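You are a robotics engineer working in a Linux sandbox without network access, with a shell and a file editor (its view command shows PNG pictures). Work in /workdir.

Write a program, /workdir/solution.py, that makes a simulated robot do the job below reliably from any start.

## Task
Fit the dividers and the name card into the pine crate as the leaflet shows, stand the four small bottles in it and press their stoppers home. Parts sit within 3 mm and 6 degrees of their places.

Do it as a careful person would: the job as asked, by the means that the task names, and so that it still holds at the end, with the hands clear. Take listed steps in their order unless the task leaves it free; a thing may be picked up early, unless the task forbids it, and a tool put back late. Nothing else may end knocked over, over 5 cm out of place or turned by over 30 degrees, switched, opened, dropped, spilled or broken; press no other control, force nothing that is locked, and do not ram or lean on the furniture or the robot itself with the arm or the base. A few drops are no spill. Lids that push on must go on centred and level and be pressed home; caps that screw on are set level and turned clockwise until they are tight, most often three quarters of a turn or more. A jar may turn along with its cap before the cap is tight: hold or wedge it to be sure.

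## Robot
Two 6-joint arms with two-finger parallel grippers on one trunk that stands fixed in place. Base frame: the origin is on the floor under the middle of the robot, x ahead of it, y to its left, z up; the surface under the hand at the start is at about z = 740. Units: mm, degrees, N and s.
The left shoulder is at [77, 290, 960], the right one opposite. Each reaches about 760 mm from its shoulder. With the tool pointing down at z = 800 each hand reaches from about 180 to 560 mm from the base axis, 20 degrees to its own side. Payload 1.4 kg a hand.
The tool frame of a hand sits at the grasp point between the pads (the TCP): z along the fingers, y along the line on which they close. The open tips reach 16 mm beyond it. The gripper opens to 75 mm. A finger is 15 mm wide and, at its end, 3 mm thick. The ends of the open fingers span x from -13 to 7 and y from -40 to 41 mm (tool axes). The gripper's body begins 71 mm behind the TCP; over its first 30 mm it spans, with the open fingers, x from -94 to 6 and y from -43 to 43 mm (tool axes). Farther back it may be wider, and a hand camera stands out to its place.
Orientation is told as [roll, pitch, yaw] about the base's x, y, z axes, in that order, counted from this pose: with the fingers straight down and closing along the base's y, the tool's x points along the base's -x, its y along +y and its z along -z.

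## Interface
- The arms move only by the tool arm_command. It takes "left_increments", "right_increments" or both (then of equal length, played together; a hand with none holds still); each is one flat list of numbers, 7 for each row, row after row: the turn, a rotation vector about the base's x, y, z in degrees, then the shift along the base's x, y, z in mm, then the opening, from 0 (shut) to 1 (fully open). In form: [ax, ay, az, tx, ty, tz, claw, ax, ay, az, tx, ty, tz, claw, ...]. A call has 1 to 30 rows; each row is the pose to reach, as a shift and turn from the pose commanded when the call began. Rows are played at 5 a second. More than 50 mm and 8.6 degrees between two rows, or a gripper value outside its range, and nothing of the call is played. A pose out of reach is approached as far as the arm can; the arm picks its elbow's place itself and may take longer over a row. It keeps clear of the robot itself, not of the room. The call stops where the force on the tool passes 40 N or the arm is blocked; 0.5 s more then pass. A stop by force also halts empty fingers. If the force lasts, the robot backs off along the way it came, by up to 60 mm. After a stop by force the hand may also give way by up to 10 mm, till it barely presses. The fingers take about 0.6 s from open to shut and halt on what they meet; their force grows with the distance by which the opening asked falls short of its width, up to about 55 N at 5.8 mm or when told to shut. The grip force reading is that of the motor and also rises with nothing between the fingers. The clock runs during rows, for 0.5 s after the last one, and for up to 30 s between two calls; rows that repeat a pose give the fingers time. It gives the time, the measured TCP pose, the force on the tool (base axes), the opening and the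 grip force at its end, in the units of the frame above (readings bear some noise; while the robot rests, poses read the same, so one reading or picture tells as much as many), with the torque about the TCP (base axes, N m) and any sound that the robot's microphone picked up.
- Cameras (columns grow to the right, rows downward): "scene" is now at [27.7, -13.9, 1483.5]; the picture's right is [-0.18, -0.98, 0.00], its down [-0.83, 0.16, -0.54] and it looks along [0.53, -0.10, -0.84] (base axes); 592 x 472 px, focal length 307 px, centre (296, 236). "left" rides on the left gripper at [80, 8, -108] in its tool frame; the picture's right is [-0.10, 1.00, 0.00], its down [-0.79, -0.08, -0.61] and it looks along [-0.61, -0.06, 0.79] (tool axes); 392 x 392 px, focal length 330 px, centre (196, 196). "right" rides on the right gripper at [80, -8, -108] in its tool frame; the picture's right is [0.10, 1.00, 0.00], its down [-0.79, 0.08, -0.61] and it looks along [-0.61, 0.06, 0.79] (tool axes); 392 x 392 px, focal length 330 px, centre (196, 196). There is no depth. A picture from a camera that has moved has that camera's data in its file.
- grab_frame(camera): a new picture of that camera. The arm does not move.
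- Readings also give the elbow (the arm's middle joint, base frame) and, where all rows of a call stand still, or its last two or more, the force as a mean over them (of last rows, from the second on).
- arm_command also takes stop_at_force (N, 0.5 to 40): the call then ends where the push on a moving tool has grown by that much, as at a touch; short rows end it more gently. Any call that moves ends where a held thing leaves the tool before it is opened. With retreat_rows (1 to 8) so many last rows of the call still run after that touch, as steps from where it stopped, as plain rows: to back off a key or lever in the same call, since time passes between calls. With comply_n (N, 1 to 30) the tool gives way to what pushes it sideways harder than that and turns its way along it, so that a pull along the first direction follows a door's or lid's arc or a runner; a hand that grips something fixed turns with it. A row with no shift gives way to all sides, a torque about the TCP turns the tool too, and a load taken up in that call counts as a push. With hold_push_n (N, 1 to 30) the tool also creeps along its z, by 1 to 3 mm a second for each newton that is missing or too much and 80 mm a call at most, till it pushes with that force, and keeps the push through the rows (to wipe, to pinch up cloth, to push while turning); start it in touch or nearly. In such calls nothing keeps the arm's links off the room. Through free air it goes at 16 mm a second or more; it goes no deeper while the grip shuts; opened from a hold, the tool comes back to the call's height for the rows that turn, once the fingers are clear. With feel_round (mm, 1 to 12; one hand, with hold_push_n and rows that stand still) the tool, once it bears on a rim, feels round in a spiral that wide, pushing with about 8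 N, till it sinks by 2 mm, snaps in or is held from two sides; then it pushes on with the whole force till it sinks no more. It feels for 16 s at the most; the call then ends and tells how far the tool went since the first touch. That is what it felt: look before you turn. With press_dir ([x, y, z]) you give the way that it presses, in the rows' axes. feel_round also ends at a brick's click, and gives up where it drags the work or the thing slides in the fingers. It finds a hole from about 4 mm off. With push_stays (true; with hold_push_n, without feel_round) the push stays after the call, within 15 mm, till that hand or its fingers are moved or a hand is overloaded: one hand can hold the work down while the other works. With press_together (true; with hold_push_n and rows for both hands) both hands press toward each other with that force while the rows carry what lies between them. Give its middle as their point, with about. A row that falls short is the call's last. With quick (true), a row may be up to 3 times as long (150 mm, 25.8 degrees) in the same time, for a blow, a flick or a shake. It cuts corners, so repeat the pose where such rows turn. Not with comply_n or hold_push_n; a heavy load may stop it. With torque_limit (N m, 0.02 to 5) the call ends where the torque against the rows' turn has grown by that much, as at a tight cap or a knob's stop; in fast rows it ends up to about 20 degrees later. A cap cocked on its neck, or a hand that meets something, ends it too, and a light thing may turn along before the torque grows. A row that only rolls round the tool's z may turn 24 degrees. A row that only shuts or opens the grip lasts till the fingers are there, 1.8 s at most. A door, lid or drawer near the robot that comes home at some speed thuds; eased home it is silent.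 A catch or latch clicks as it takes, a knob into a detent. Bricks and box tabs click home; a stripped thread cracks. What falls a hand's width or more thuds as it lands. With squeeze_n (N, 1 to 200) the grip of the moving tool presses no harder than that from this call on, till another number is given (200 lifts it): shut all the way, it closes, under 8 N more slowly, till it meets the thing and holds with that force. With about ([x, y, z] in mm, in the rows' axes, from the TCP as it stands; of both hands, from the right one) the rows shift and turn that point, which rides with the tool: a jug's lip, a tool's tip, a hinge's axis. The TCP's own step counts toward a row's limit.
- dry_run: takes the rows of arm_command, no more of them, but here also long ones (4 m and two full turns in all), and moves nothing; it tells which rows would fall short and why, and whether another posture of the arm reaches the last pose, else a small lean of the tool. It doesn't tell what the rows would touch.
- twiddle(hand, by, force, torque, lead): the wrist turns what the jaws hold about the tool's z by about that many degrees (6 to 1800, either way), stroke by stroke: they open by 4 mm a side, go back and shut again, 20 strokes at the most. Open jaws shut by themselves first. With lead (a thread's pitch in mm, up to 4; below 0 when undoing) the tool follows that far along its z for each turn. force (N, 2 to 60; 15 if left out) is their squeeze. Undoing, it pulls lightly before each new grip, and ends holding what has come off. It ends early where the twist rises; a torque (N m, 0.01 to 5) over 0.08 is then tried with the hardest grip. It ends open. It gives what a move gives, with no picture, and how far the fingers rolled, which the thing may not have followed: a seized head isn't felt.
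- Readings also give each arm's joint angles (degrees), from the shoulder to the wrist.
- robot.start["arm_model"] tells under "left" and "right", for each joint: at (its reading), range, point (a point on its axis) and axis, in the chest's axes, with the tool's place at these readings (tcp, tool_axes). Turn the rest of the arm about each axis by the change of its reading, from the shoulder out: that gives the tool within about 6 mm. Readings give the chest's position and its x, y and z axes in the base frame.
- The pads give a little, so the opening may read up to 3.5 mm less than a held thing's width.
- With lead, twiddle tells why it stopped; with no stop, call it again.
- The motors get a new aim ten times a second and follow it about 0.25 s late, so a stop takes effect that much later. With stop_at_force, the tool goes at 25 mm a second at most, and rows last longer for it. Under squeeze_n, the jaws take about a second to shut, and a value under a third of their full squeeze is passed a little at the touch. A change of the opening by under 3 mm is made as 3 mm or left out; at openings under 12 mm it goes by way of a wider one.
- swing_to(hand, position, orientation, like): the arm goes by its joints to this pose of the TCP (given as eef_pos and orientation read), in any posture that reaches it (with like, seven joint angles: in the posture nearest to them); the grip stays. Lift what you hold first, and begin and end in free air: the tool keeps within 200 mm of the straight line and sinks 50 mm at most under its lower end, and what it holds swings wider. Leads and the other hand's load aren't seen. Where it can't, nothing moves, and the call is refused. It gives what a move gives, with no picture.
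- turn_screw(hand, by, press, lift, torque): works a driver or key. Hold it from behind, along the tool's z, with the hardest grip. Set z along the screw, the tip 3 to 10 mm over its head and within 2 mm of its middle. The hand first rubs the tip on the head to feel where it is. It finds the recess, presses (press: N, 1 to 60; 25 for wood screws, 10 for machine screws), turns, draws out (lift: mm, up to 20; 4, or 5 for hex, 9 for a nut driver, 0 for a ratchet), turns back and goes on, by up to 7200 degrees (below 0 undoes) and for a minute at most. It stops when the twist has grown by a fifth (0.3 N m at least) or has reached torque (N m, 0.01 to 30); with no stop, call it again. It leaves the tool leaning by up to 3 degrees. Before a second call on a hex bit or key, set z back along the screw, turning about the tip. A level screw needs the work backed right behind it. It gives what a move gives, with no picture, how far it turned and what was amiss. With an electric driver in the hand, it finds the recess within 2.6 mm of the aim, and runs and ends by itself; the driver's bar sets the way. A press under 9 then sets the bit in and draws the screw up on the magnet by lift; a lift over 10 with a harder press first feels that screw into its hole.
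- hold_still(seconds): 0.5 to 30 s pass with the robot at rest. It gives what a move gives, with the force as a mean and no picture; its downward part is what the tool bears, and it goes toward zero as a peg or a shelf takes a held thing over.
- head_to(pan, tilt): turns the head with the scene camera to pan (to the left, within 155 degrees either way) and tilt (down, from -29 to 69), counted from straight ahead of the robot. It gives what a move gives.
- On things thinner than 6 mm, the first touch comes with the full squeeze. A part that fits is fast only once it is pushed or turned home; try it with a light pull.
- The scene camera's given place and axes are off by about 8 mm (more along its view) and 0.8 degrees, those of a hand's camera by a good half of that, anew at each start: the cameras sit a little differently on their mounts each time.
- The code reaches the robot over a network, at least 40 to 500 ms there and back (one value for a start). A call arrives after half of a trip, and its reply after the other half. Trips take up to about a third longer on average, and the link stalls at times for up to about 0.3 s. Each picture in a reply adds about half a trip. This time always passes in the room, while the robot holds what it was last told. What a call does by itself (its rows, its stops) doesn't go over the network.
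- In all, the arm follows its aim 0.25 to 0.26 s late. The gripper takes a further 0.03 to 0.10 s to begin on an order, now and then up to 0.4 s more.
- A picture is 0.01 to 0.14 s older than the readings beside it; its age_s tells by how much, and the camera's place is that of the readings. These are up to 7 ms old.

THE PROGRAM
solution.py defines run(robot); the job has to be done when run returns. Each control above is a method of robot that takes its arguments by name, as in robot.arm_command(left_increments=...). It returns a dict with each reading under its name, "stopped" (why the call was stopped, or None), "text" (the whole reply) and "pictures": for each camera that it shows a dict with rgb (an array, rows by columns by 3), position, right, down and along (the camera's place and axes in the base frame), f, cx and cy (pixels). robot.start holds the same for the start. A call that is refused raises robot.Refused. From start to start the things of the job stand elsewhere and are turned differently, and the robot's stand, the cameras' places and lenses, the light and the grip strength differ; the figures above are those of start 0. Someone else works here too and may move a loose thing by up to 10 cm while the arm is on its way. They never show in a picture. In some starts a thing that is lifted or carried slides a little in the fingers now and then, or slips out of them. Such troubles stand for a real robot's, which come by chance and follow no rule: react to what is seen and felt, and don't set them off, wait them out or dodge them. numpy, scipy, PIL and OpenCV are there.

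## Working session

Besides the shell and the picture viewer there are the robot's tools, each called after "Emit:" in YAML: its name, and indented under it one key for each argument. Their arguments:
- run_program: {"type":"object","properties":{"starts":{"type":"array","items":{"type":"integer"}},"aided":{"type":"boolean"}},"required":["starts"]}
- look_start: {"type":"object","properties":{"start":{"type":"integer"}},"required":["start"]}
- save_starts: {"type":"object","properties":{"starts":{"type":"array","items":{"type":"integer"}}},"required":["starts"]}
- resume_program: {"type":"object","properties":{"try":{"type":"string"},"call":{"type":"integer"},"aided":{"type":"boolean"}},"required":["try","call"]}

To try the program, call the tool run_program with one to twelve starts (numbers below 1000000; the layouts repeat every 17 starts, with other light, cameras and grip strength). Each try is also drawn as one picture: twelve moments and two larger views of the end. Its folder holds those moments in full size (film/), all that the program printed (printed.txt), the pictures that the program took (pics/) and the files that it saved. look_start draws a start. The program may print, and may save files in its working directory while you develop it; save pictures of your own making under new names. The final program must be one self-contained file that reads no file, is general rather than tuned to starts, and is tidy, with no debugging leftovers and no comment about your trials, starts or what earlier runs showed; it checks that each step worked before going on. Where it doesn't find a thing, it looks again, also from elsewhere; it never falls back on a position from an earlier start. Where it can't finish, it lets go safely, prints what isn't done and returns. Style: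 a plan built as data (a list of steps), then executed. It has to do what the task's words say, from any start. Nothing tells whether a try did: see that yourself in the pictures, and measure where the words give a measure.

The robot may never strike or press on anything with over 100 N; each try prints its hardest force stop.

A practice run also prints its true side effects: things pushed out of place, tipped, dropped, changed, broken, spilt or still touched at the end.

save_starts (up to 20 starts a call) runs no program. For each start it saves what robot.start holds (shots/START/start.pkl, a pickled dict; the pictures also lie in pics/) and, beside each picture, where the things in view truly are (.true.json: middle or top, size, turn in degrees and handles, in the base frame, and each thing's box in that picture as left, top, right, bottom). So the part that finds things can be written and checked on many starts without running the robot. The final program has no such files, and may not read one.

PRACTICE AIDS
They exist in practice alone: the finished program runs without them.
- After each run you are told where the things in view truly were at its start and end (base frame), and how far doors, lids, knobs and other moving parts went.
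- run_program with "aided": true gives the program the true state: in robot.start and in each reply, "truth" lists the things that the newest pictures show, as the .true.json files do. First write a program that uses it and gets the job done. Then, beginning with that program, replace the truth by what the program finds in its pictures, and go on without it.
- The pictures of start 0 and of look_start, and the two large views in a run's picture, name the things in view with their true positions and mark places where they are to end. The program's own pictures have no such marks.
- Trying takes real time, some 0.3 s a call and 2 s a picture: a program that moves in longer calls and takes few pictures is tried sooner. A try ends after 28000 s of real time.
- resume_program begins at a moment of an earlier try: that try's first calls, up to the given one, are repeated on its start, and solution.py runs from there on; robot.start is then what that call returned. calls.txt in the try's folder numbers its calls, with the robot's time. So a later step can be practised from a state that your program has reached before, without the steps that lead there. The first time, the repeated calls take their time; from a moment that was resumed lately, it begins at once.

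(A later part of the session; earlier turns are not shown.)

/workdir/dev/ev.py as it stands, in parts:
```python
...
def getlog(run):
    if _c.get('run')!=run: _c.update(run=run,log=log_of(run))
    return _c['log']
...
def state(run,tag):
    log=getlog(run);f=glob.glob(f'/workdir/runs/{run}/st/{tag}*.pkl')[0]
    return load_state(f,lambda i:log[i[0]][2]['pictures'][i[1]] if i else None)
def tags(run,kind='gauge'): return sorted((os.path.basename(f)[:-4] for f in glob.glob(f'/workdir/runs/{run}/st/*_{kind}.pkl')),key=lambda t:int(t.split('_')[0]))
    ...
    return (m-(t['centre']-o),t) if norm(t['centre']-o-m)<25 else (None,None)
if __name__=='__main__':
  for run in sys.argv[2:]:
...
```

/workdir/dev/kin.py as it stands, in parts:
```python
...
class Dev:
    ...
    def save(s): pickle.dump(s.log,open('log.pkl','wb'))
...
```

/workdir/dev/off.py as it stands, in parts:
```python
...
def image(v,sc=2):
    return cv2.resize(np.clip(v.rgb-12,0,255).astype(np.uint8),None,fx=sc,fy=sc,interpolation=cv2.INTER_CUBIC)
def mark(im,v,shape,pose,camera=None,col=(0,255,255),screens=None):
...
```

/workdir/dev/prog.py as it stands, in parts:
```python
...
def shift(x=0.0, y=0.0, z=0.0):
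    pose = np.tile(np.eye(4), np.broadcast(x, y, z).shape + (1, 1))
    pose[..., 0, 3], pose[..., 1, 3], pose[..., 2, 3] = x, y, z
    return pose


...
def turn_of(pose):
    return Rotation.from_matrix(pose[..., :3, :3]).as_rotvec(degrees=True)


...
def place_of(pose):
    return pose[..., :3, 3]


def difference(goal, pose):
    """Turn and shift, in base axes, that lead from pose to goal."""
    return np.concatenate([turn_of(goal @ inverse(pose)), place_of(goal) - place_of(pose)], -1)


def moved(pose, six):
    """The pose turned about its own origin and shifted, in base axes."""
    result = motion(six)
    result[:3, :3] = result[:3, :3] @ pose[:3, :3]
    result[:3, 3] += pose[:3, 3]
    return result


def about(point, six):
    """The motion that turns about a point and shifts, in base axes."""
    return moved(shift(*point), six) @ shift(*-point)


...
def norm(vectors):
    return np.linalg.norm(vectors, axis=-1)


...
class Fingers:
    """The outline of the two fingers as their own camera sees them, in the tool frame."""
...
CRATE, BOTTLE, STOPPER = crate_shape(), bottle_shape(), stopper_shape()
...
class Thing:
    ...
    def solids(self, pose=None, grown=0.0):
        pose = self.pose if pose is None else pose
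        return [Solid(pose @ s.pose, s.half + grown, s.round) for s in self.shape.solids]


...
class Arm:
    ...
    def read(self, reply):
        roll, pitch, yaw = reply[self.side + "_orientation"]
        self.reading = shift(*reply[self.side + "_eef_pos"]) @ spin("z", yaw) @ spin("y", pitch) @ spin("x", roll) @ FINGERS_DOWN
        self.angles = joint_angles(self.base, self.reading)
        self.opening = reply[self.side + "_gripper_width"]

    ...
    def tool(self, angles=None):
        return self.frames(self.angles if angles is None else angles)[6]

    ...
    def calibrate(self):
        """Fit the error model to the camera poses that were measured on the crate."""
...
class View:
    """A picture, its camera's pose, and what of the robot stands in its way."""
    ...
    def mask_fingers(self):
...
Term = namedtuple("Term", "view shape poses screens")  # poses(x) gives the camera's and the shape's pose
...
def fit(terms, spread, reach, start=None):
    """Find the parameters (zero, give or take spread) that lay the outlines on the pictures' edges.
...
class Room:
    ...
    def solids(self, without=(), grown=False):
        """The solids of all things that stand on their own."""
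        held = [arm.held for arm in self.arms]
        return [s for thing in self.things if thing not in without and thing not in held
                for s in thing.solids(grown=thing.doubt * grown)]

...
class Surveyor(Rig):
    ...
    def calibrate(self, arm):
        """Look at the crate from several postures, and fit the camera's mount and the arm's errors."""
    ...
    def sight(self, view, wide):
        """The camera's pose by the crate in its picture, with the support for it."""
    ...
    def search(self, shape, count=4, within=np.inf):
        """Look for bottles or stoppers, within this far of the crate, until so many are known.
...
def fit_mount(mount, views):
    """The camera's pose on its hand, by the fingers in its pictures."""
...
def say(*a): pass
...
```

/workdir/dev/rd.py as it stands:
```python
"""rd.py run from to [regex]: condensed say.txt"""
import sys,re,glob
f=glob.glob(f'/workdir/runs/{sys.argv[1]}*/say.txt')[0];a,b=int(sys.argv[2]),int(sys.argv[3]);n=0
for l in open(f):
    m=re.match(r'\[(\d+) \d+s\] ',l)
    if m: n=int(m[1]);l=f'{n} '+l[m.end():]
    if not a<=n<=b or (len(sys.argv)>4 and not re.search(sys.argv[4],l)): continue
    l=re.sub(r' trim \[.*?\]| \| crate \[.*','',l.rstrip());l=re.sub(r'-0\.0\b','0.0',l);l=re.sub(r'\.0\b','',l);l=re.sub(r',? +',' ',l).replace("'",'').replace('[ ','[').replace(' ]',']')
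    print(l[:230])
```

View /workdir/v/a.png

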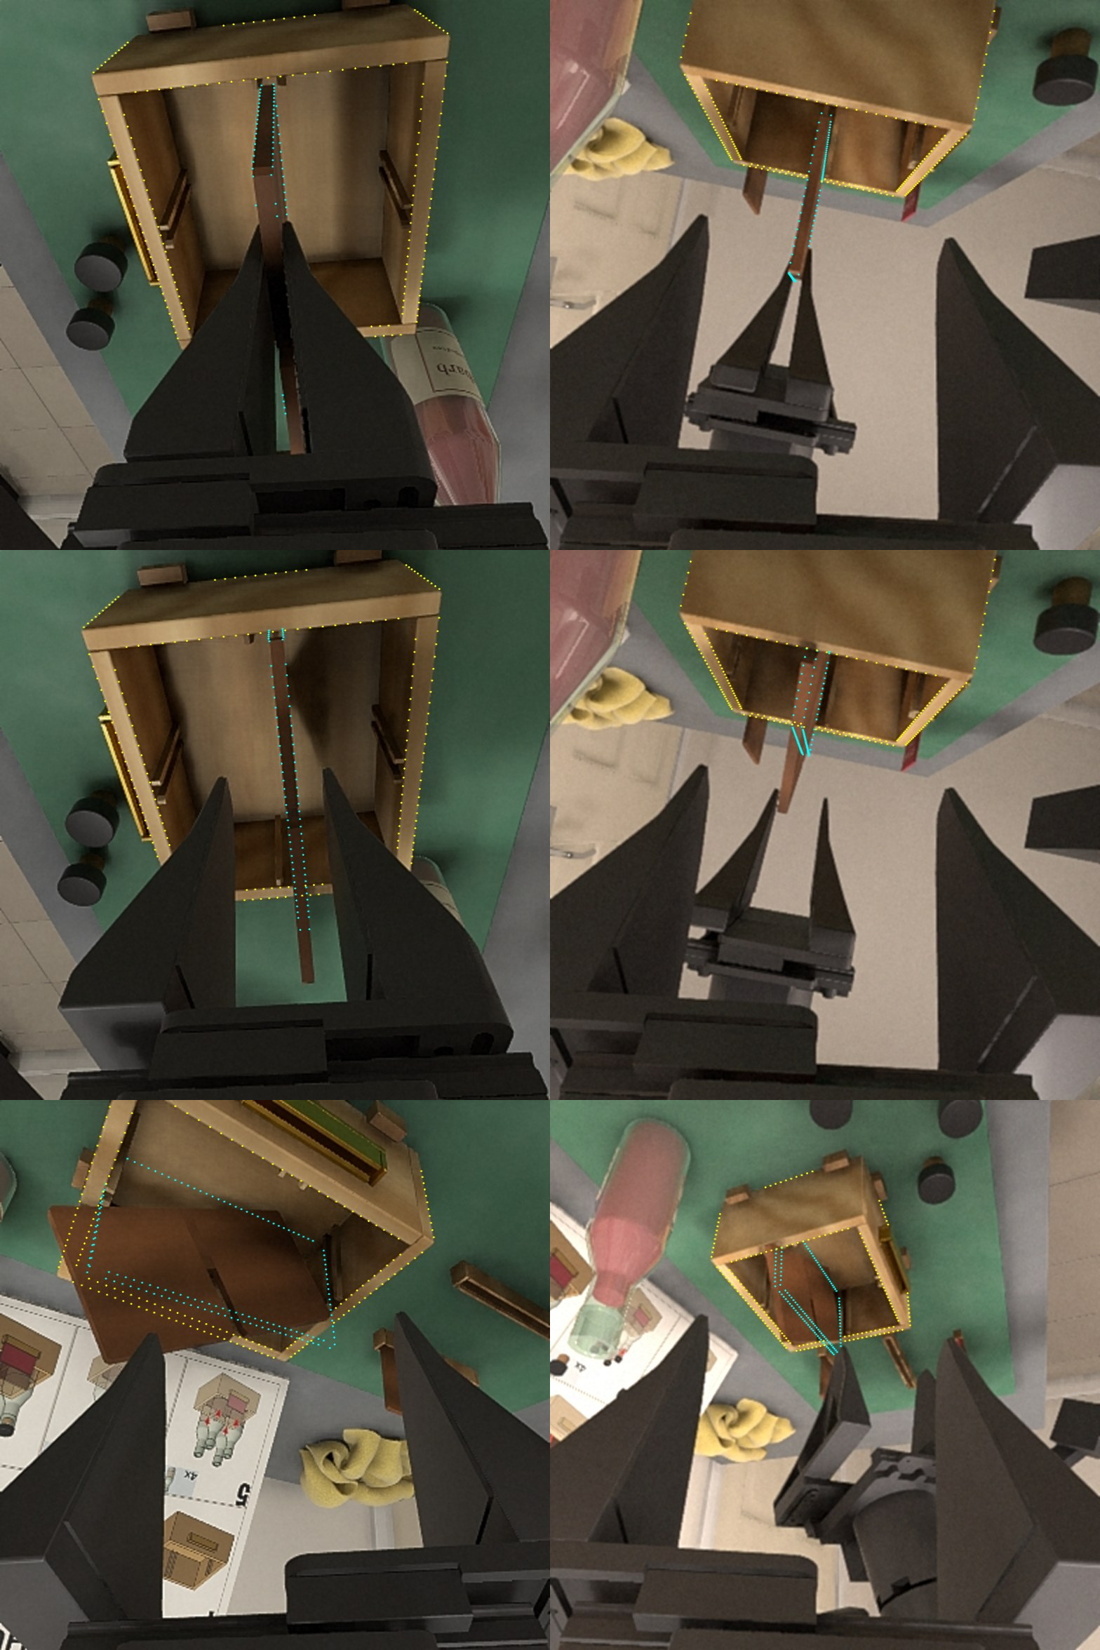

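```bash
cd /workdir && cat > dev/t62.py <<'E'
import glob,re,collections,numpy as np
D=collections.defaultdict(list)
for f in sorted(glob.glob('/workdir/runs/0[12][0-9]_*/say.txt')):
    run=f.split('/')[-2]
    if int(run[:3])<16: continue
    step='';k=0
    for l in open(f):
        if '=====' in l: step=l.split('=====')[1].strip();k=0
        kind='stopper' if 'stopper' in step else 'bottle' if 'bottle' in step else step
        if 'adjust' in l and kind=='bottle': step='adjust'
        m=re.search(r'\] (pass|land) lag \[([^\]]*)\]',l)
        if m:
            v=[float(x) for x in m.group(2).split()]
            D[kind,m.group(1)].append((v[2],run,l.split()[0][1:],v))
for k in sorted(D):
    v=np.array([a[0] for a in D[k]])
    print(k,len(v),np.percentile(v,[5,50,90,98]).round(1),[(a[0],a[1][:3]+a[1][9:],a[2]) for a in sorted(D[k])[-7:]])
E
python3 dev/t62.py; python3 -c "
from PIL import Image
ims=[Image.open(f'runs/025_start140/dbg/{n:03d}.jpg') for n in (401,407,415)]
import glob
ims+=[Image.open(f'runs/025_start145/dbg/'+n) for n in []]
w=max(i.size[0] for i in ims);h=max(i.size[1] for i in ims)
o=Image.new('RGB',(3*w,h))
for k,i in enumerate(ims): o.paste(i,(k*w,0))
o.thumbnail((1700,1650)); o.save('v/a.png')
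"; python3 dev/rd.py 025_start145 0 600 "TROUBLE|plan bottle" | cut -c1-200
```

```text
('adjust', 'land') 138 [1.  1.8 2.6 3.2] [(2.9, '025141', '365'), (2.93, '020116', '312'), (2.97, '022126', '312'), (3.24, '022133', '231'), (3.27, '020121', '240'), (3.36, '022126', '289'), (4.83, '025143', '264')]
('bottle', 'land') 147 [0.4 1.1 2.1 2.7] [(2.45, '020124', '356'), (2.54, '020115', '244'), (2.62, '020117', '370'), (2.65, '025146', '285'), (2.67, '025143', '241'), (2.88, '020123', '328'), (2.94, '025144', '371')]
('bottle', 'pass') 441 [-2.   0.3  1.7  2.9] [(3.09, '022133', '339'), (3.1, '020121', '326'), (3.1, '025141', '322'), (3.41, '022134', '331'), (3.66, '025143', '231'), (3.75, '020121', '328'), (3.91, '020118', '342')]
('fit the long divider', 'land') 37 [ 0.1  1.   2.  15.1] [(1.65, '020114', '55'), (1.73, '025140', '84'), (1.81, '025148', '58'), (2.31, '020119', '54'), (2.98, '020120', '50'), (13.92, '025139', '49'), (18.27, '025139', '85')]
('fit the long divider', 'pass') 48 [-1.6  0.7  8.5  9.4] [(8.05, '025140', '59'), (8.2, '025140', '58'), (9.26, '025140', '73'), (9.26, '025140', '74'), (9.28, '025140', '72'), (9.37, '025140', '71'), (9.46, '025140', '70')]
('fit the name card', 'land') 43 [0.1 1.1 5.5 7.3] [(3.35, '020120', '425'), (4.77, '020120', '351'), (5.71, '020120', '314'), (6.59, '020120', '168'), (7.19, '020120', '386'), (7.26, '020120', '280'), (7.44, '025147', '126')]
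('fit the name card', 'pass') 90 [-0.9  0.7  8.3 18.5] [(8.72, '020123', '111'), (8.74, '025140', '174'), (9.0, '025140', '194'), (11.09, '020120', '384'), (18.44, '020120', '221'), (18.84, '020120', '276'), (19.35, '020120', '166')]
('fit the short divider', 'land') 37 [0.5 1.1 2.6 3.8] [(1.95, '025138', '94'), (2.37, '025140', '127'), (2.58, '025143', '86'), (2.65, '022134', '86'), (3.36, '020120', '121'), (3.76, '022133', '91'), (3.89, '022128', '90')]
('fit the short divider', 'pass') 139 [-1.4  0.6  7.  10.9] [(8.99, '025146', '124'), (9.87, '025146', '123'), (10.75, '025140', '116'), (10.84, '025140', '114'), (10.94, '025140', '115'), (11.06, '025140', '113'), (11.27, '025140', '112')]
('stopper', 'land') 146 [-1.9  0.1  1.4  2.5] [(1.99, '023130', '587'), (2.02, '025138', '406'), (2.07, '020119', '494'), (2.46, '025148', '433'), (2.55, '025144', '472'), (2.8, '020116', '446'), (2.86, '020121', '549')]
('stopper', 'pass') 159 [-1.5  0.   2.3  6.6] [(6.38, '020124', '651'), (6.5, '020118', '457'), (6.5, '021120', '483'), (6.56, '021120', '524'), (6.94, '020118', '456'), (6.96, '021120', '482'), (7.2, '022131', '416')]
147 plan bottle [286. 27. 844.] 0 left tilt 35 [-2. 0. 180.] lean 0 score 39 direct
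188 plan bottle [296. -310. 844.] 0 right tilt 35 [-2. 0. 180.] lean 0 score 39 direct
260 plan bottle [497. -287. 844.] 0 right tilt 35 [-2. 0. 180.] lean 0 score 36 direct
325 plan bottle [495. -485. 766.] 90 right tilt 70 [-4. 0. 80.] lean 90 score 7 (array([526. -307. 749.]) 0)
328 TROUBLE the bottle is not where it was seen
331 plan bottle [496. -484. 766.] 90 right tilt 70 [-4. 0. 80.] lean 90 score 11 (array([526. -307. 749.]) 0)
334 TROUBLE the bottle is not where it was seen
335 plan bottle [496. -494. 766.] 90 right tilt 70 [-4. 0. 80.] lean 90 score 15 (array([526. -307. 749.]) 0)
355 plan bottle [528. -309. 844.] 0 right tilt 25 [-2. 0. 180.] lean 0 score 39 direct
```

View /workdir/v/a.png

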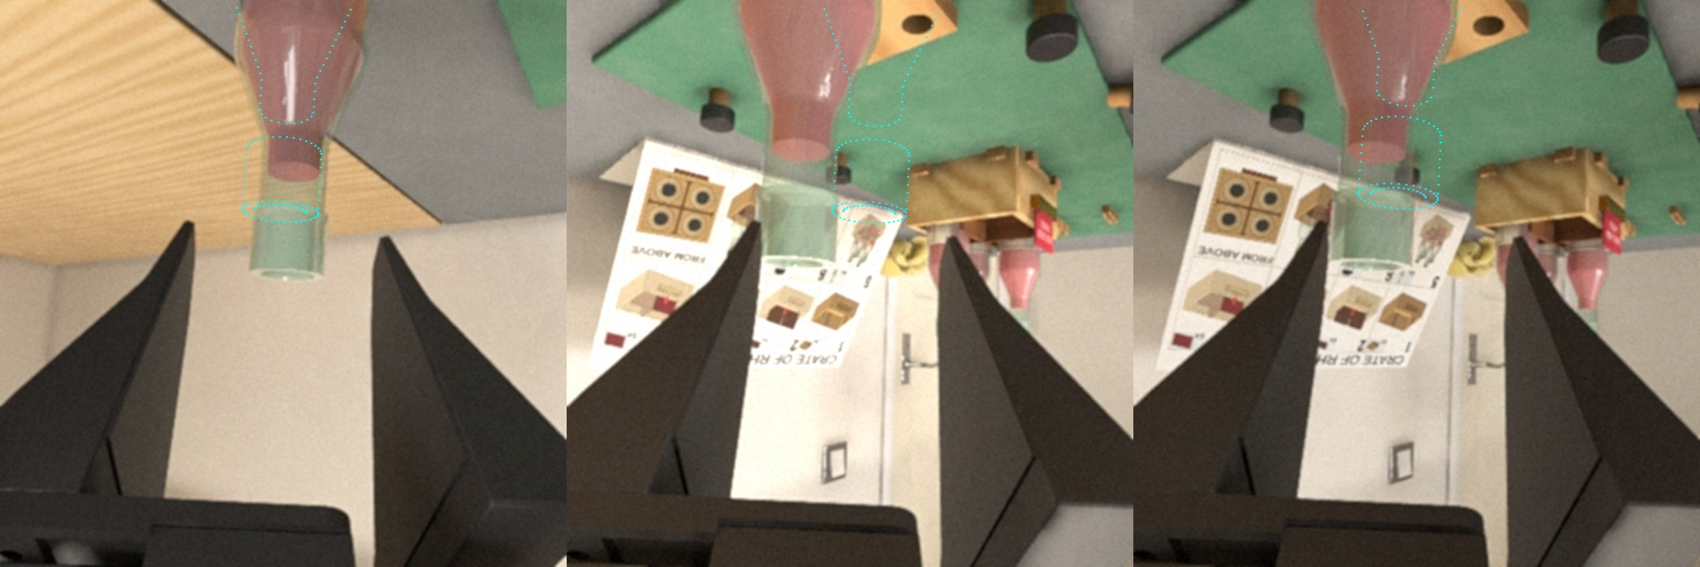

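```bash
cd /workdir && python3 dev/rd.py 025_start140 0 135 | cut -c1-200 | grep -v "askew" | head -90; cd dev; python3 - <<'E'
from ev import *
for run in ('025_start140','025_start139','025_start145','025_start143','025_start148'):
    job=state(run,tags(run,'step')[1])[0]
    print(run,'board',place_of(job.crate.pose),turn_of(job.crate.pose),'head',difference(job.head_error,np.eye(4)))
    for a in job.arms: print(a.side,len(a.sightings),((a.errors-a.USUAL)/a.SPREAD).round(1).tolist(),difference(a.mount,a.rated_mount))
E
```

```text
0 ===== map the table and calibrate the hands
6 survey None [(array([613. 72. 750.]) 0 0.94) (array([367. -292. 739.]) 0 0.92) (array([344. 87. 749.]) 0 0.92) (array([511. -135. 749.]) 0 0.88)]
6 survey None [(array([329. -125. 749.]) 0 1) (array([586. -5. 749.]) 0 0.98) (array([290. 13. 740.]) 0 0.86) (array([342. -256. 749.]) 0 0.82)]
15 cal left [0.94 1. 0.98 0.98]
26 cal right [0.84 0.87 0.9 0.92]
28 ===== fit the long divider
28 plan long divider [459. 377. 786.] 0 left tilt 0 [-0. -31. 69.] lean 0 score 39 direct
31 gauge [long divider] n [[104]] sup [0.9] x [[-0.1 0.6 0.1 0.5 0.6 0.3]]
33 gauge [long divider] n [[103 55]] sup [0.89] x [[0 0 0.1 0.1 -0.4 -0.1] [-0.3 -0.2 0.2 0.3 -1.1 0.5]]
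35 closed 4.7 lag [-0.08 -0.04 0.14] off [0. -0.16 0.01 -0.23 -0.09 0.05]
36 lifted 4.7 [-0.8 -0.12 -1.03]
38 gauge [long divider] n [[50]] sup [0.89] x [[-1.1 0.6 0 1.5 0.1 0.1]]
39 survey None [(array([613. 72. 750.]) 0 0.96) (array([367. -293. 739.]) 0 0.94) (array([511. -135. 749.]) 0 0.87) (array([344. 87. 749.]) 0 0.94)]
41 look right 16 1 [-130. -235. 134.]
45 gauge [long divider crate] n [[30 101] [136 114]] sup [0.73 0.85] x [[0 -0.6 0.2 -0.1 -0.3 -1] [-0.2 0 -0.1 2.2 0.8 -6] [1.1 2 0.7 1.1 0 1.2]]
50 gauge [long divider crate] calm n [[29 105] [131 106]] sup [0.73 0.83] x [[0 0 -0.1 -0.6 -0.8 -0.1] [0 0 0 0 0.4 -0.4] [0 0.1 0 0.4 0 -0.1]]
50 aim [[0.8 -0.3 0.6] [1 -0.3 0.2]] lag [-0.24 0.56 0.39]
53 gauge [long divider crate] n [[37 106] [132 108]] sup [0.78 0.84] x [[0.2 -0.2 0 -0.6 -0.2 0.5] [0.1 -0.1 -0.1 -0.2 0.6 -0.6] [0.3 0.4 -0.3 1.4 0.5 0.3]]
53 aim [[-0.2 -2.2 0.4] [-0.7 -2.2 -1.5]] lag [0.52 0.29 -0.36]
56 gauge [long divider crate] calm n [[35 111] [132 108]] sup [0.8 0.84] x [[0 0 0 0.3 0.1 -0.2] [0 0 0 -0.1 0.2 0.1] [0 0 0 0 0 -0.1]]
56 aim [[-0.3 0.2 -0.5] [-0.3 0.2 -0.5]] lag [0.01 -0.29 -0.49]
57 pass lag [1.65 -2.33 8.02] (0 0)
58 pass lag [1.02 -1.82 8.2] (0 1.2)
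59 pass lag [1.19 -1.88 8.05] (0 -1.2)
60 pass lag [1.31 -1.94 7.81] (1.2 0)
61 pass lag [0.74 -1.58 7.95] (-1.2 0)
61 RETRY the long divider caught on an edge
62 look right 24 1 [-112. -252. 173.]
65 gauge [long divider crate] n [[36 112] [141 99]] sup [0.85 0.82] x [[-0.1 0.1 -0.1 0.4 0.3 -0.2] [-0.3 0 -0.2 1.6 2.1 -6.1] [0.1 -0.9 -0.1 -0.4 0 -0.7]]
69 gauge [long divider crate] calm n [[35 97] [130 106]] sup [0.75 0.82] x [[0 0 0 -0.2 -0.3 0] [0 0.1 0 0 0.6 -0.7] [0 0.3 0.1 0.1 0 0.1]]
69 aim [[0.4 0.1 -0.7] [0.4 0.1 -1.5]] lag [-0.14 -0.27 -0.95]
70 pass lag [1.11 -0.85 9.46] (0 0)
71 pass lag [0.13 -1.01 9.37] (0 1.2)
72 pass lag [1.53 -1.22 9.28] (0 -1.2)
73 pass lag [0.99 -0.78 9.26] (1.2 0)
74 pass lag [1.4 -0.31 9.26] (-1.2 0)
74 RETRY the long divider caught on an edge
75 look right 21 1 [-90. -260. 179.]
78 gauge [long divider crate] n [[34 116] [138 131]] sup [0.86 0.9] x [[0 0.5 0 1.2 0.5 -0.1] [-0.3 -0.1 -0.2 0.3 -1.2 -6.3] [-0.3 0.1 -0.7 -4.5 -0.3 2.2]]
82 gauge [long divider crate] calm n [[33 117] [130 137]] sup [0.85 0.91] x [[0 0 0 -0.4 -0.2 0] [0 0 0 0.2 0 -0.1] [0 0 0 -0.1 0 -0.1]]
82 aim [[0.6 0.2 0.7] [0.4 0.2 0.5]] lag [-0.04 0.16 0.52]
83 pass lag [-0.26 0.6 0.64] (0 0)
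84 land lag [0.79 0.55 1.73]
84 release lag [0.79 0.55 1.73]
89 gauge [long divider crate] n [[76 95] [137 158]] sup [0.84 0.94] x [[0 0.2 -0.1 0.1 -0.1 -0.1] [0.2 0 0.1 0.4 -0.8 -0.5] [-0.2 0.1 -0.2 -0.7 -1.4 -0.7]]
89 ===== fit the short divider
89 plan short divider [549. 377. 786.] 0 left tilt 30 [-0. 29. 68.] lean 0 score 29 direct
91 gauge [short divider] n [[66]] sup [0.97] x [[-0.1 0.1 0.2 0.5 0.4 2.5]]
93 gauge [short divider] n [[64 58]] sup [0.95] x [[0 0 -0.1 0 0 -0.1] [-0.3 -0.1 -0.1 0 -2.5 1.4]]
95 closed 4.6 lag [0.97 0.73 2.27] off [-0. 0. 0.04 1.76 1.02 1.62]
96 lifted 4.6 [-1.11 0.15 0.28]
98 gauge [short divider] n [[45]] sup [0.98] x [[-0.2 0.7 0.2 0.2 0.1 0.1]]
99 survey None [(array([344. 87. 749.]) 0 0.94) (array([365. -289. 740.]) 0 0.92)]
100 look right 30 0.93 [-110. -269. 100.]
103 gauge [short divider crate] n [[44 94] [74 80]] sup [0.83 0.72] x [[-0.2 0.2 -0.2 0.9 0.9 -0.5] [-0.6 0.3 -0.3 -4.6 -1.9 -2.5] [0.3 -1.7 -0.2 -1.2 0 -0.9]]
106 gauge [short divider crate] calm n [[40 94] [83 59]] sup [0.78 0.72] x [[0 0 0 -0.5 -0.7 -0.1] [0 0 0 -0.1 -0.1 0] [0 -0.1 0 0 0 0]]
106 aim [[0.5 -1.1 -1.3] [0.7 -1.1 -1.7]] lag [-0.6 0.09 -1.41]
110 gauge [short divider crate] calm n [[41 97] [82 60]] sup [0.81 0.73] x [[0 0 0 0.4 0.5 0.1] [0 0 0 -0.1 0 0.1] [0 -0.1 0 0.1 0 -0.1]]
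110 aim [[-0.6 0 -0.7] [-0.4 0 -1]] lag [-0.45 -0.02 -0.93]
111 pass lag [0.35 -0.05 0.04] (0 0)
112 pass lag [3.82 -0.53 11.27] (0 0)
113 pass lag [3.32 -0.35 11.06] (0 1.2)
114 pass lag [4.04 -0.02 10.84] (0 -1.2)
115 pass lag [2.49 0.9 10.94] (1.2 0)
116 pass lag [4.99 -1.39 10.75] (-1.2 0)
116 RETRY the short divider caught on an edge
117 look right 30 0.87 [-59. -259. 194.]
120 gauge [short divider crate] n [[47 86] [79 96]] sup [0.82 0.97] x [[0 0 0.1 0 -0.4 -0.2] [0 -0.2 -0.5 3.5 -1.9 -3.4] [-0.1 0.3 -0.2 -0.3 -0.1 4.9]]
123 gauge [short divider crate] calm n [[45 90] [80 93]] sup [0.82 0.98] x [[0 0 0 0.1 0.2 0] [0 0 0 0 -0.1 0] [0 -0.1 -0.1 0 0 0.1]]
123 aim [[0.5 0.6 -0.6] [0.5 0.6 -1.1]] lag [0.36 -0.62 -0.73]
124 pass lag [0.26 -0.48 -0.1] (0 0)
125 pass lag [0.15 -0.05 0.59] (0 0)
126 pass lag [0.76 1.2 0.8] (0 0)
127 land lag [1.35 0.84 2.37]
127 release lag [1.35 0.84 2.37]
132 gauge [short divider crate] n [[48 87] [113 141]] sup [0.9 0.97] x [[0 -0.1 0.1 -0.9 0.4 -0.1] [0.1 0 0.2 0.2 0.6 -1] [0.3 0.2 -0.2 -2 -0.2 -1.9]]
132 ===== fit the name card
132 plan name card [379. 377. 775.] 0 left tilt 30 [-0. -11. 50.] lean 0 score 21 direct
134 gauge [name card] n [[61]] sup [0.97] x [[-0.2 0 0.1 -1.2 1.2 -0.3]]
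025_start140 board [479.84 147.21 749.  ] [0.   0.   0.14] head [-0.6   0.02  0.01 -0.03 -1.72 -7.57]
left 4 [0.2, -0.1, -0.2, -0.6, 0.0, 2.3, -0.0, -0.3, -0.1, -0.0, 0.3, -0.0, 0.3, 0.7, 0.3, -0.9, 0.2, -0.1, 0.5, -0.0, 0.2, 0.1, -0.4, -0.3] [ 0.14  0.12  0.17 -4.04 -2.3   1.42]
right 4 [0.1, 2.2, -3.8, 3.4, 0.3, -1.2, 0.0, 0.2, -1.5, -0.0, 1.2, -0.0, -1.9, 0.9, 0.1, 0.4, -0.3, -0.7, 0.3, 0.3, -0.1, -0.6, -0.0, -2.3] [-0.08  0.06  0.28 -5.76 -1.31  8.48]
025_start139 board [437.17 135.48 749.  ] [ 0.    0.   -0.69] head [-0.58  0.16 -0.1  -0.11  0.65  4.99]
left 4 [-0.6, 0.0, 0.6, 2.1, 0.7, -0.7, 0.0, -0.2, 0.3, 0.3, 0.3, 0.0, 0.2, 1.3, -1.0, 2.1, 0.1, 0.3, 0.2, 0.3, -0.1, -0.2, 0.3, 0.2] [ 0.21  0.06  0.02  1.85  0.06 -0.59]
right 4 [-0.5, 0.0, 0.3, -0.4, 0.2, 1.8, -0.0, 0.1, 0.1, -0.1, -0.0, 0.0, -0.0, 0.1, -0.8, -0.4, -0.2, 0.1, 0.0, 0.6, 0.1, 0.5, -0.0, -0.0] [ 0.17  0.36 -0.42  0.86 -0.71 -1.09]
025_start145 board [443.66  38.57 749.  ] [ 0.    0.   -0.44] head [ 0.34 -0.05  0.02  0.01  0.17 -0.25]
left 4 [0.0, 0.3, -0.2, 1.6, -0.1, 1.5, 0.0, -0.0, 0.2, 1.3, 0.4, -0.0, 1.1, -0.7, 0.0, 1.9, -0.1, -0.6, 0.6, -0.4, 0.3, 0.3, -1.6, -0.4] [-0.1  -0.29 -0.1  -0.07  2.    4.16]
right 4 [-0.2, -0.1, -0.2, -0.6, -0.2, 0.1, -0.0, -0.0, -0.1, -0.1, 0.3, -0.0, -0.2, 0.7, -0.4, 0.0, 0.1, -0.0, 0.5, -0.0, 0.0, 0.1, -0.1, -0.3] [ 0.19  0.16 -0.06 -1.39  0.48  4.4 ]
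025_start143 board [491.16 101.5  749.  ] [0.   0.   0.59] head [-0.09  0.41 -0.27 -0.28  0.9   5.06]
left 4 [0.5, 0.4, 0.1, 0.3, -0.8, -1.0, -0.0, 0.1, 0.1, -0.1, -0.1, -0.0, 0.5, -0.4, 0.9, 0.7, 1.1, 0.0, -0.2, 0.1, -0.1, 0.4, -0.2, -0.1] [-0.18  0.26 -0.16 -2.13 -1.36 -3.76]
right 4 [0.4, 0.2, 0.1, 0.6, -0.2, 0.8, 0.0, -0.0, 0.0, -0.2, 0.3, -0.0, -0.8, 0.0, 0.6, 1.4, 0.3, 0.1, 0.3, 0.1, 0.1, 0.1, -0.1, -0.2] [ 0.12  0.16 -0.18  1.71  3.11 -4.56]
025_start148 board [482.4  148.55 749.  ] [0.   0.   0.59] head [ 0.56 -0.2   0.11  0.1   1.11  3.94]
left 4 [0.4, 0.1, -0.1, 0.4, 0.1, -1.0, -0.0, 0.0, 0.0, 0.1, 0.2, -0.0, 0.3, 0.3, 0.6, -0.0, 0.5, -0.1, 0.2, 0.2, -0.0, -0.0, -0.3, -0.2] [ 0.3   0.44  0.11 -1.01 -6.6   2.86]
right 4 [0.0, 0.2, 0.2, 0.7, 0.2, -0.5, 0.0, -0.1, 0.1, 0.3, -0.0, 0.0, -0.1, 0.1, 0.0, 0.7, 0.5, 0.1, 0.2, 0.3, -0.0, 0.4, -0.2, -0.0] [ 0.58 -0.09 -0.12  4.87  5.04  1.56]
```

```bash
cd /workdir/dev; sed -n 50,90p off.py; cat > t63.py <<'E'
from ev import *
run=sys.argv[1];side=int(sys.argv[2])
job=state(run,tags(run,'step')[1])[0];arm=job.arms[side];log=getlog(run)
ims=[];views=[]
for i,(n,k,o) in enumerate(log[:40]):
    if 'left_eef_pos' in o: [a.read(o) for a in job.arms]
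    if n=='grab_frame' and k['camera']==arm.side and i<=int(tags(run,'step')[1][:3]):
        v=View(o['pictures'][arm.side],arm.tool()@arm.mount,None,arm);v.mask_fingers();views.append(v)
for v in views[1:]:
    im=image(v,2);s=min(arm.sightings,key=lambda s:norm(s[0]-v.angles))
    mark(im,v,CRATE,job.crate.pose,s[1],(255,255,0));mark(im,v,Fingers(v.opening) if 0 else CRATE,job.crate.pose,v.pose,(0,255,255))
    print(v.angles,v.focal,difference(s[1],v.pose));ims.append(im)
from PIL import Image
Image.fromarray(np.vstack([np.hstack(ims[:2]),np.hstack(ims[2:4])])).save('/workdir/v/a.png')
E
python3 t63.py 025_start140 1
```

```text
        if abs(u).max()<1e4: cv2.circle(im,(int(u[0]*8-4),int(u[1]*8-4)),5,col,-1,cv2.LINE_AA,3)
    return im
def around(im,v,point,half,camera=None):
    camera=v.pose if camera is None else camera;sc=im.shape[0]/v.rgb.shape[0]
    u=v.pixels(apply(inverse(camera),[point]))[0]*sc
    return cv2.getRectSubPix(im,(2*half,2*half),(float(round(u[0]))+.5,float(round(u[1]))+.5))
def show(ims,cols,name='s'):
    h=max(i.shape[0] for i in ims);w=max(i.shape[1] for i in ims)
    W=np.zeros((h*((len(ims)+cols-1)//cols),w*cols,3),np.uint8)
    for k,i in enumerate(ims): W[(k//cols)*h:(k//cols)*h+i.shape[0],(k%cols)*w:(k%cols)*w+i.shape[1]]=i
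    cv2.imwrite(f'/workdir/v/{name}.png',W[...,::-1])
def label(im,text):
    im=np.ascontiguousarray(im);cv2.putText(im,str(text),(3,14),0,.5,(255,255,0),1,cv2.LINE_AA);return im
SH={'crate':CRATE,'long divider':LONG_DIVIDER,'short divider':SHORT_DIVIDER,'name card':CARD,'bottle':BOTTLE,'stopper':STOPPER}
def cal(s):
    rig,V,board,T=pickle.load(open(f'/tmp/cal{s}.pkl','rb'))
    for v in V: w=View(v.raw,v.pose);v.rgb,v.tints,v.picture=w.rgb,w.tints,v.raw
    rig.room.things=things=[Thing(n,SH[n],p) for n,p in T]
    return rig,V,board,things
def jac(base,q):
    F=joint_frames(base,q);J=np.zeros((6,6))
    for k,(_,n) in enumerate(LINKS):
        a=F[k][:3,'xyz'.index(n)];J[:3,k]=a;J[3:,k]=np.cross(a,place_of(F[6])-place_of(F[k]))/1000
    return J
def commands(log):
    """(index, side, commanded angles, read angles, joint torques from the wrench, reply)"""
    A={h:Arm(h,log[0][2]) for h in ('left','right')};out=[]
    for i,(n,k,o) in enumerate(log):
        if n!='arm_command': continue
        for h,a in A.items():
            if h+'_increments' in k:
                r=np.reshape(k[h+'_increments'],(-1,7));a.aim=moved(a.aim,r[-1,:6]);a.read(o)
                if o['stopped']: a.aim=a.reading;continue
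                tau=jac(a.base,a.angles).T@np.r_[o[h+'_wrist_torque'],o[h+'_wrist_force']]
                out.append((i,h,joint_angles(a.base,a.aim),a.angles,tau,o))
    return out
[ 30.09  32.22 -12.95  46.92  23.91  -8.2 ] 330.4 [-0.04 -0.09 -0.26 -0.53 -0.2  -1.03]
[ 33.49  35.73 -12.15  37.44  28.59  62.05] 330.4 [-0.07  0.03 -0.16  1.21 -0.35  0.8 ]
[ 35.08  36.63 -22.98  48.9   19.79 -79.73] 330.4 [ 0.07 -0.1   0.06  0.64  1.01 -0.65]
[ 49.51  50.26 -62.14  75.13  -5.85   6.  ] 330.4 [-0.28  0.55  0.26 -0.84  0.94  2.88]
```

View /workdir/v/a.png

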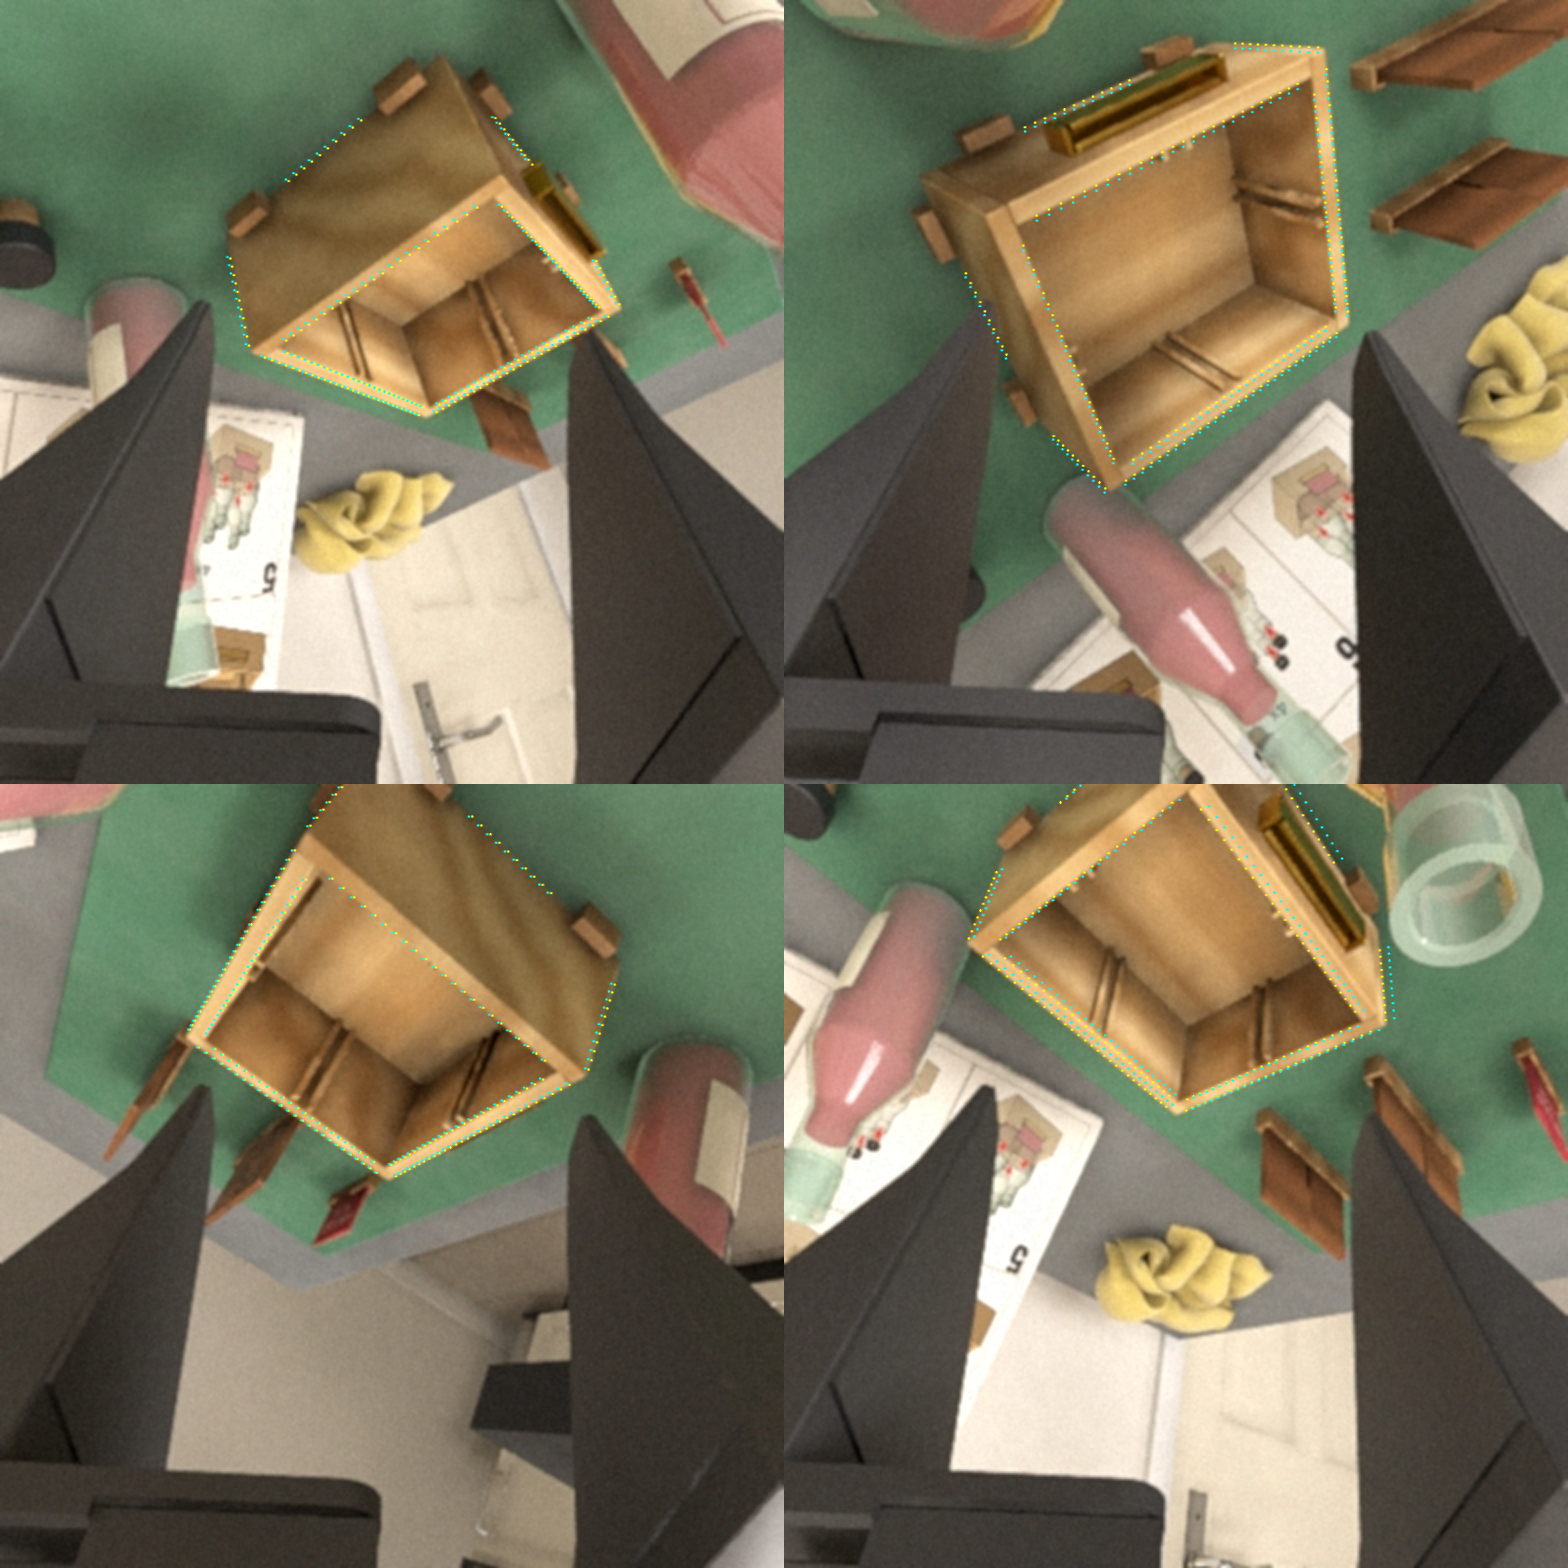

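```bash
cd /workdir/dev; cat > t64.py <<'E'
from ev import *
def calviews(run,side):
    job=state(run,tags(run,'step')[1])[0];arm=job.arms[side];log=getlog(run);views=[]
    for i,(n,k,o) in enumerate(log[:60]):
        if 'left_eef_pos' in o: [a.read(o) for a in job.arms]
        if n=='grab_frame' and k['camera']==arm.side and i<=int(tags(run,'step')[1][:3]):
            v=View(o['pictures'][arm.side],arm.tool()@arm.mount,None,arm);v.mask_fingers();views.append(v)
    return job,arm,views
if __name__=='__main__':
    job,arm,views=calviews(sys.argv[1],int(sys.argv[2]));rng=np.random.default_rng(0)
    for v in views[1:]:
        cam=v.pose;spread=np.repeat([2.5,12],3)
        term=Term(v,CRATE,lambda x:(moved(cam,x),job.crate.pose),job.room.solids([job.crate]))
        R=[]
        for k in range(24):
            # orbit round the crate
            c=place_of(job.crate.pose)+(0,0,50)
            st=difference(about(c,np.r_[rng.normal(0,3,3),0,0,0])@cam@shift(z=rng.normal(0,6)),cam)*(k>0)
            f=fit([term],spread,4,st);R.append((f.count[0],round(f.support[0],2),f.x.round(1).tolist()))
        print(R[0],'|',sorted(R)[::-1][:3])
E
python3 t64.py 025_start140 1; python3 t64.py 025_start140 0
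```

```text
(158, np.float64(0.85), [-0.0, -0.1, -0.3, -0.6, -0.2, -1.1]) | [(170, np.float64(0.91), [0.1, -0.1, -0.2, -0.5, -0.8, -1.3]), (158, np.float64(0.85), [-0.0, -0.1, -0.3, -0.6, -0.2, -1.1]), (158, np.float64(0.85), [-0.0, -0.1, -0.3, -0.6, -0.2, -1.1])]
(166, np.float64(0.87), [-0.1, 0.0, -0.2, 1.2, -0.3, 0.8]) | [(166, np.float64(0.87), [-0.1, 0.0, -0.2, 1.3, -0.3, 0.9]), (166, np.float64(0.87), [-0.1, 0.0, -0.2, 1.2, -0.3, 0.9]), (166, np.float64(0.87), [-0.1, 0.0, -0.2, 1.2, -0.3, 0.8])]
(183, np.float64(0.9), [0.1, -0.1, 0.1, 0.6, 1.0, -0.7]) | [(187, np.float64(0.9), [0.1, -0.1, 0.1, 0.7, 1.0, -0.7]), (184, np.float64(0.91), [0.1, -0.1, 0.1, 0.6, 1.0, -0.7]), (183, np.float64(0.9), [0.1, -0.1, 0.1, 0.7, 1.0, -0.7])]
(135, np.float64(0.73), [0.9, 0.5, 0.0, 3.0, -1.7, -3.7]) | [(173, np.float64(0.93), [-0.3, 0.5, 0.3, -0.9, 1.0, 3.0]), (172, np.float64(0.92), [-0.3, 0.5, 0.3, -0.9, 1.1, 3.1]), (172, np.float64(0.92), [-0.3, 0.5, 0.3, -0.9, 1.1, 3.0])]
(162, np.float64(0.94), [0.0, -0.1, -0.0, -0.1, 0.1, -0.2]) | [(162, np.float64(0.94), [0.0, -0.1, -0.0, -0.1, 0.1, -0.2]), (162, np.float64(0.94), [0.0, -0.1, -0.0, -0.1, 0.1, -0.2]), (162, np.float64(0.94), [0.0, -0.1, -0.0, -0.1, 0.1, -0.2])]
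(180, np.float64(1.0), [0.2, -0.0, 0.0, -0.0, -0.5, 0.2]) | [(180, np.float64(1.0), [0.2, -0.0, 0.0, -0.0, -0.5, 0.2]), (180, np.float64(1.0), [0.2, -0.0, 0.0, -0.0, -0.5, 0.2]), (180, np.float64(1.0), [0.2, -0.0, 0.0, -0.0, -0.5, 0.2])]
(158, np.float64(0.98), [-0.1, -0.0, 0.1, 0.1, 0.3, 0.2]) | [(164, np.float64(0.98), [-0.1, -0.0, 0.1, 0.1, 0.3, 0.3]), (161, np.float64(0.98), [-0.1, -0.0, 0.1, 0.1, 0.3, 0.2]), (158, np.float64(0.98), [-0.1, -0.0, 0.1, 0.1, 0.3, 0.2])]
(193, np.float64(0.98), [-0.0, 0.2, -0.1, 0.6, 0.3, 0.3]) | [(193, np.float64(0.98), [-0.0, 0.2, -0.1, 0.6, 0.3, 0.3]), (193, np.float64(0.98), [-0.0, 0.2, -0.1, 0.6, 0.3, 0.3]), (193, np.float64(0.98), [-0.0, 0.2, -0.1, 0.6, 0.3, 0.3])]
```

```bash
cd /workdir/dev; cat > t65.py <<'E'
from t64 import *
prog.say=prog.SAVE=prog.DEBUG=prog.TRUTH=lambda *a:None
run=sys.argv[1];side=int(sys.argv[2])
job0,arm0,views=calviews(run,side);S=[];seen=[];V=[]
for tag in tags(run):
    job,vs,subj,reach,by,steady=state(run,tag);arm=job.arms[side]
    for v in vs:
        if v.arm is arm: V.append(v)
        if by and v.arm is arm and not arm.held and all(norm(v.angles-q)>3 for q in seen):
            seen.append(v.angles);sup,s=job.sight(v,False)
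            d=difference(s[1],arm0.tool(v.angles)@arm0.mount)
            print(tag,v.angles.round(),round(sup,2),d.round(1))
            if sup>.85: S.append(s)
print('old',((arm0.errors-arm0.USUAL)/arm0.SPREAD).round(1).tolist())
q=state(run,'401_gauge')[1][0].angles if run=='025_start140' else None
before=arm0.tool(q)
arm0.sightings+=S;arm0.calibrate()
print('new',((arm0.errors-arm0.USUAL)/arm0.SPREAD).round(1).tolist(),difference(arm0.tool(q),before))
for s in arm0.sightings: print(s[0].round(),difference(s[1],arm0.tool(s[0])@arm0.mount).round(1))
print(difference(fit_mount(arm0.rated_mount,V[::3]),arm0.rated_mount),difference(arm0.mount,arm0.rated_mount))
E
python3 t65.py 025_start140 1
```

```text
045_gauge [ 41.  15.  12.  19.   8. -12.] 0.75 [-0.3 -0.1 -0.3  1.4 -5.6 -6.2]
065_gauge [ 41.  14.   6.  30.   7. -24.] 0.75 [-0.3 -0.  -0.2  1.8 -4.  -7.1]
078_gauge [ 36.  17.  -1.  34.  15. -25.] 0.78 [-0.3  0.  -0.1  0.7 -1.1 -6. ]
103_gauge [ 36.   8.  27.   5.  24. -24.] 0.71 [-0.1 -0.2 -0.2 -3.6 -3.  -9. ]
120_gauge [ 36.  26. -17.  49.  18. -39.] 0.66 [-0.6 -0.2 -0.4  2.7  0.9 -1.9]
146_gauge [ 41.   4.  28.  11.  16. -23.] 0.83 [ -0.2  -0.3  -0.5  -2.1  -5.9 -11.3]
165_gauge [ 40.   9.  27.   9.  13. -30.] 0.86 [-0.2 -0.3 -0.4 -2.3 -6.2 -9. ]
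182_gauge [ 37.   7.  23.  16.  24. -10.] 0.83 [ -0.1  -0.3  -0.2  -3.6  -2.6 -10.5]
206_gauge [ 36.  17.   7.  24.  21. -21.] 0.98 [-0.1 -0.2 -0.2 -2.3 -1.5 -6.4]
230_gauge [ 34.  35. -41.  71.  22. -16.] 0.89 [-0.   0.1 -0.1 -1.5  2.  -1.2]
305_gauge [ 38.  34. -21.  44.  14. -73.] 0.93 [ 0.1 -0.1  0.1  3.4 -0.9 -1.3]
330_gauge [-55.   0. -10.  80.   0.  -0.] 0.0 [-0.  -0.1  0.1  4.2 -1.4 -1.1]
347_gauge [ 40.  29. -24.  60.  18. -29.] 0.81 [-0.1 -0.4 -0.4  2.7 -1.5 -2.2]
old [0.1, 2.2, -3.8, 3.4, 0.3, -1.2, 0.0, 0.2, -1.5, -0.0, 1.2, -0.0, -1.9, 0.9, 0.1, 0.4, -0.3, -0.7, 0.3, 0.3, -0.1, -0.6, -0.0, -2.3]
new [0.1, 0.7, -1.4, 3.2, 0.6, -1.0, -0.0, -0.6, -1.7, -0.2, 0.8, -0.0, -2.3, -0.4, 0.2, 1.2, 0.2, -1.7, 0.7, 0.5, -0.1, 0.2, 0.0, -2.4] [  0.18  -0.25  -0.06  -1.71   1.55 -16.  ]
[ 30.  32. -13.  47.  24.  -8.] [-0.   0.  -0.1  0.5 -0.3  0.2]
[ 33.  36. -12.  37.  29.  62.] [-0.   0.  -0.2  1.3 -0.3  0.8]
[ 35.  37. -23.  49.  20. -80.] [ 0.   0.1  0.2 -0.1  1.8 -0.3]
[ 50.  50. -62.  75.  -6.   6.] [-0.2  0.8  0.4 -3.7  0.3  2.2]
[ 40.   9.  27.   9.  13. -30.] [-0.  -0.3 -0.5 -1.2 -2.  -0.4]
[ 36.  17.   7.  24.  21. -21.] [-0.  -0.2 -0.3 -0.5  0.6 -0.6]
[ 34.  35. -41.  71.  22. -16.] [ 0.   0.2  0.  -0.7  1.3 -0.3]
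[ 38.  34. -21.  44.  14. -73.] [ 0.   0.1  0.1  2.8  0.3 -0.2]
[ 0.01  0.12  0.48 -5.81 -0.75  8.62] [-0.08  0.06  0.28 -5.76 -1.31  8.48]
```

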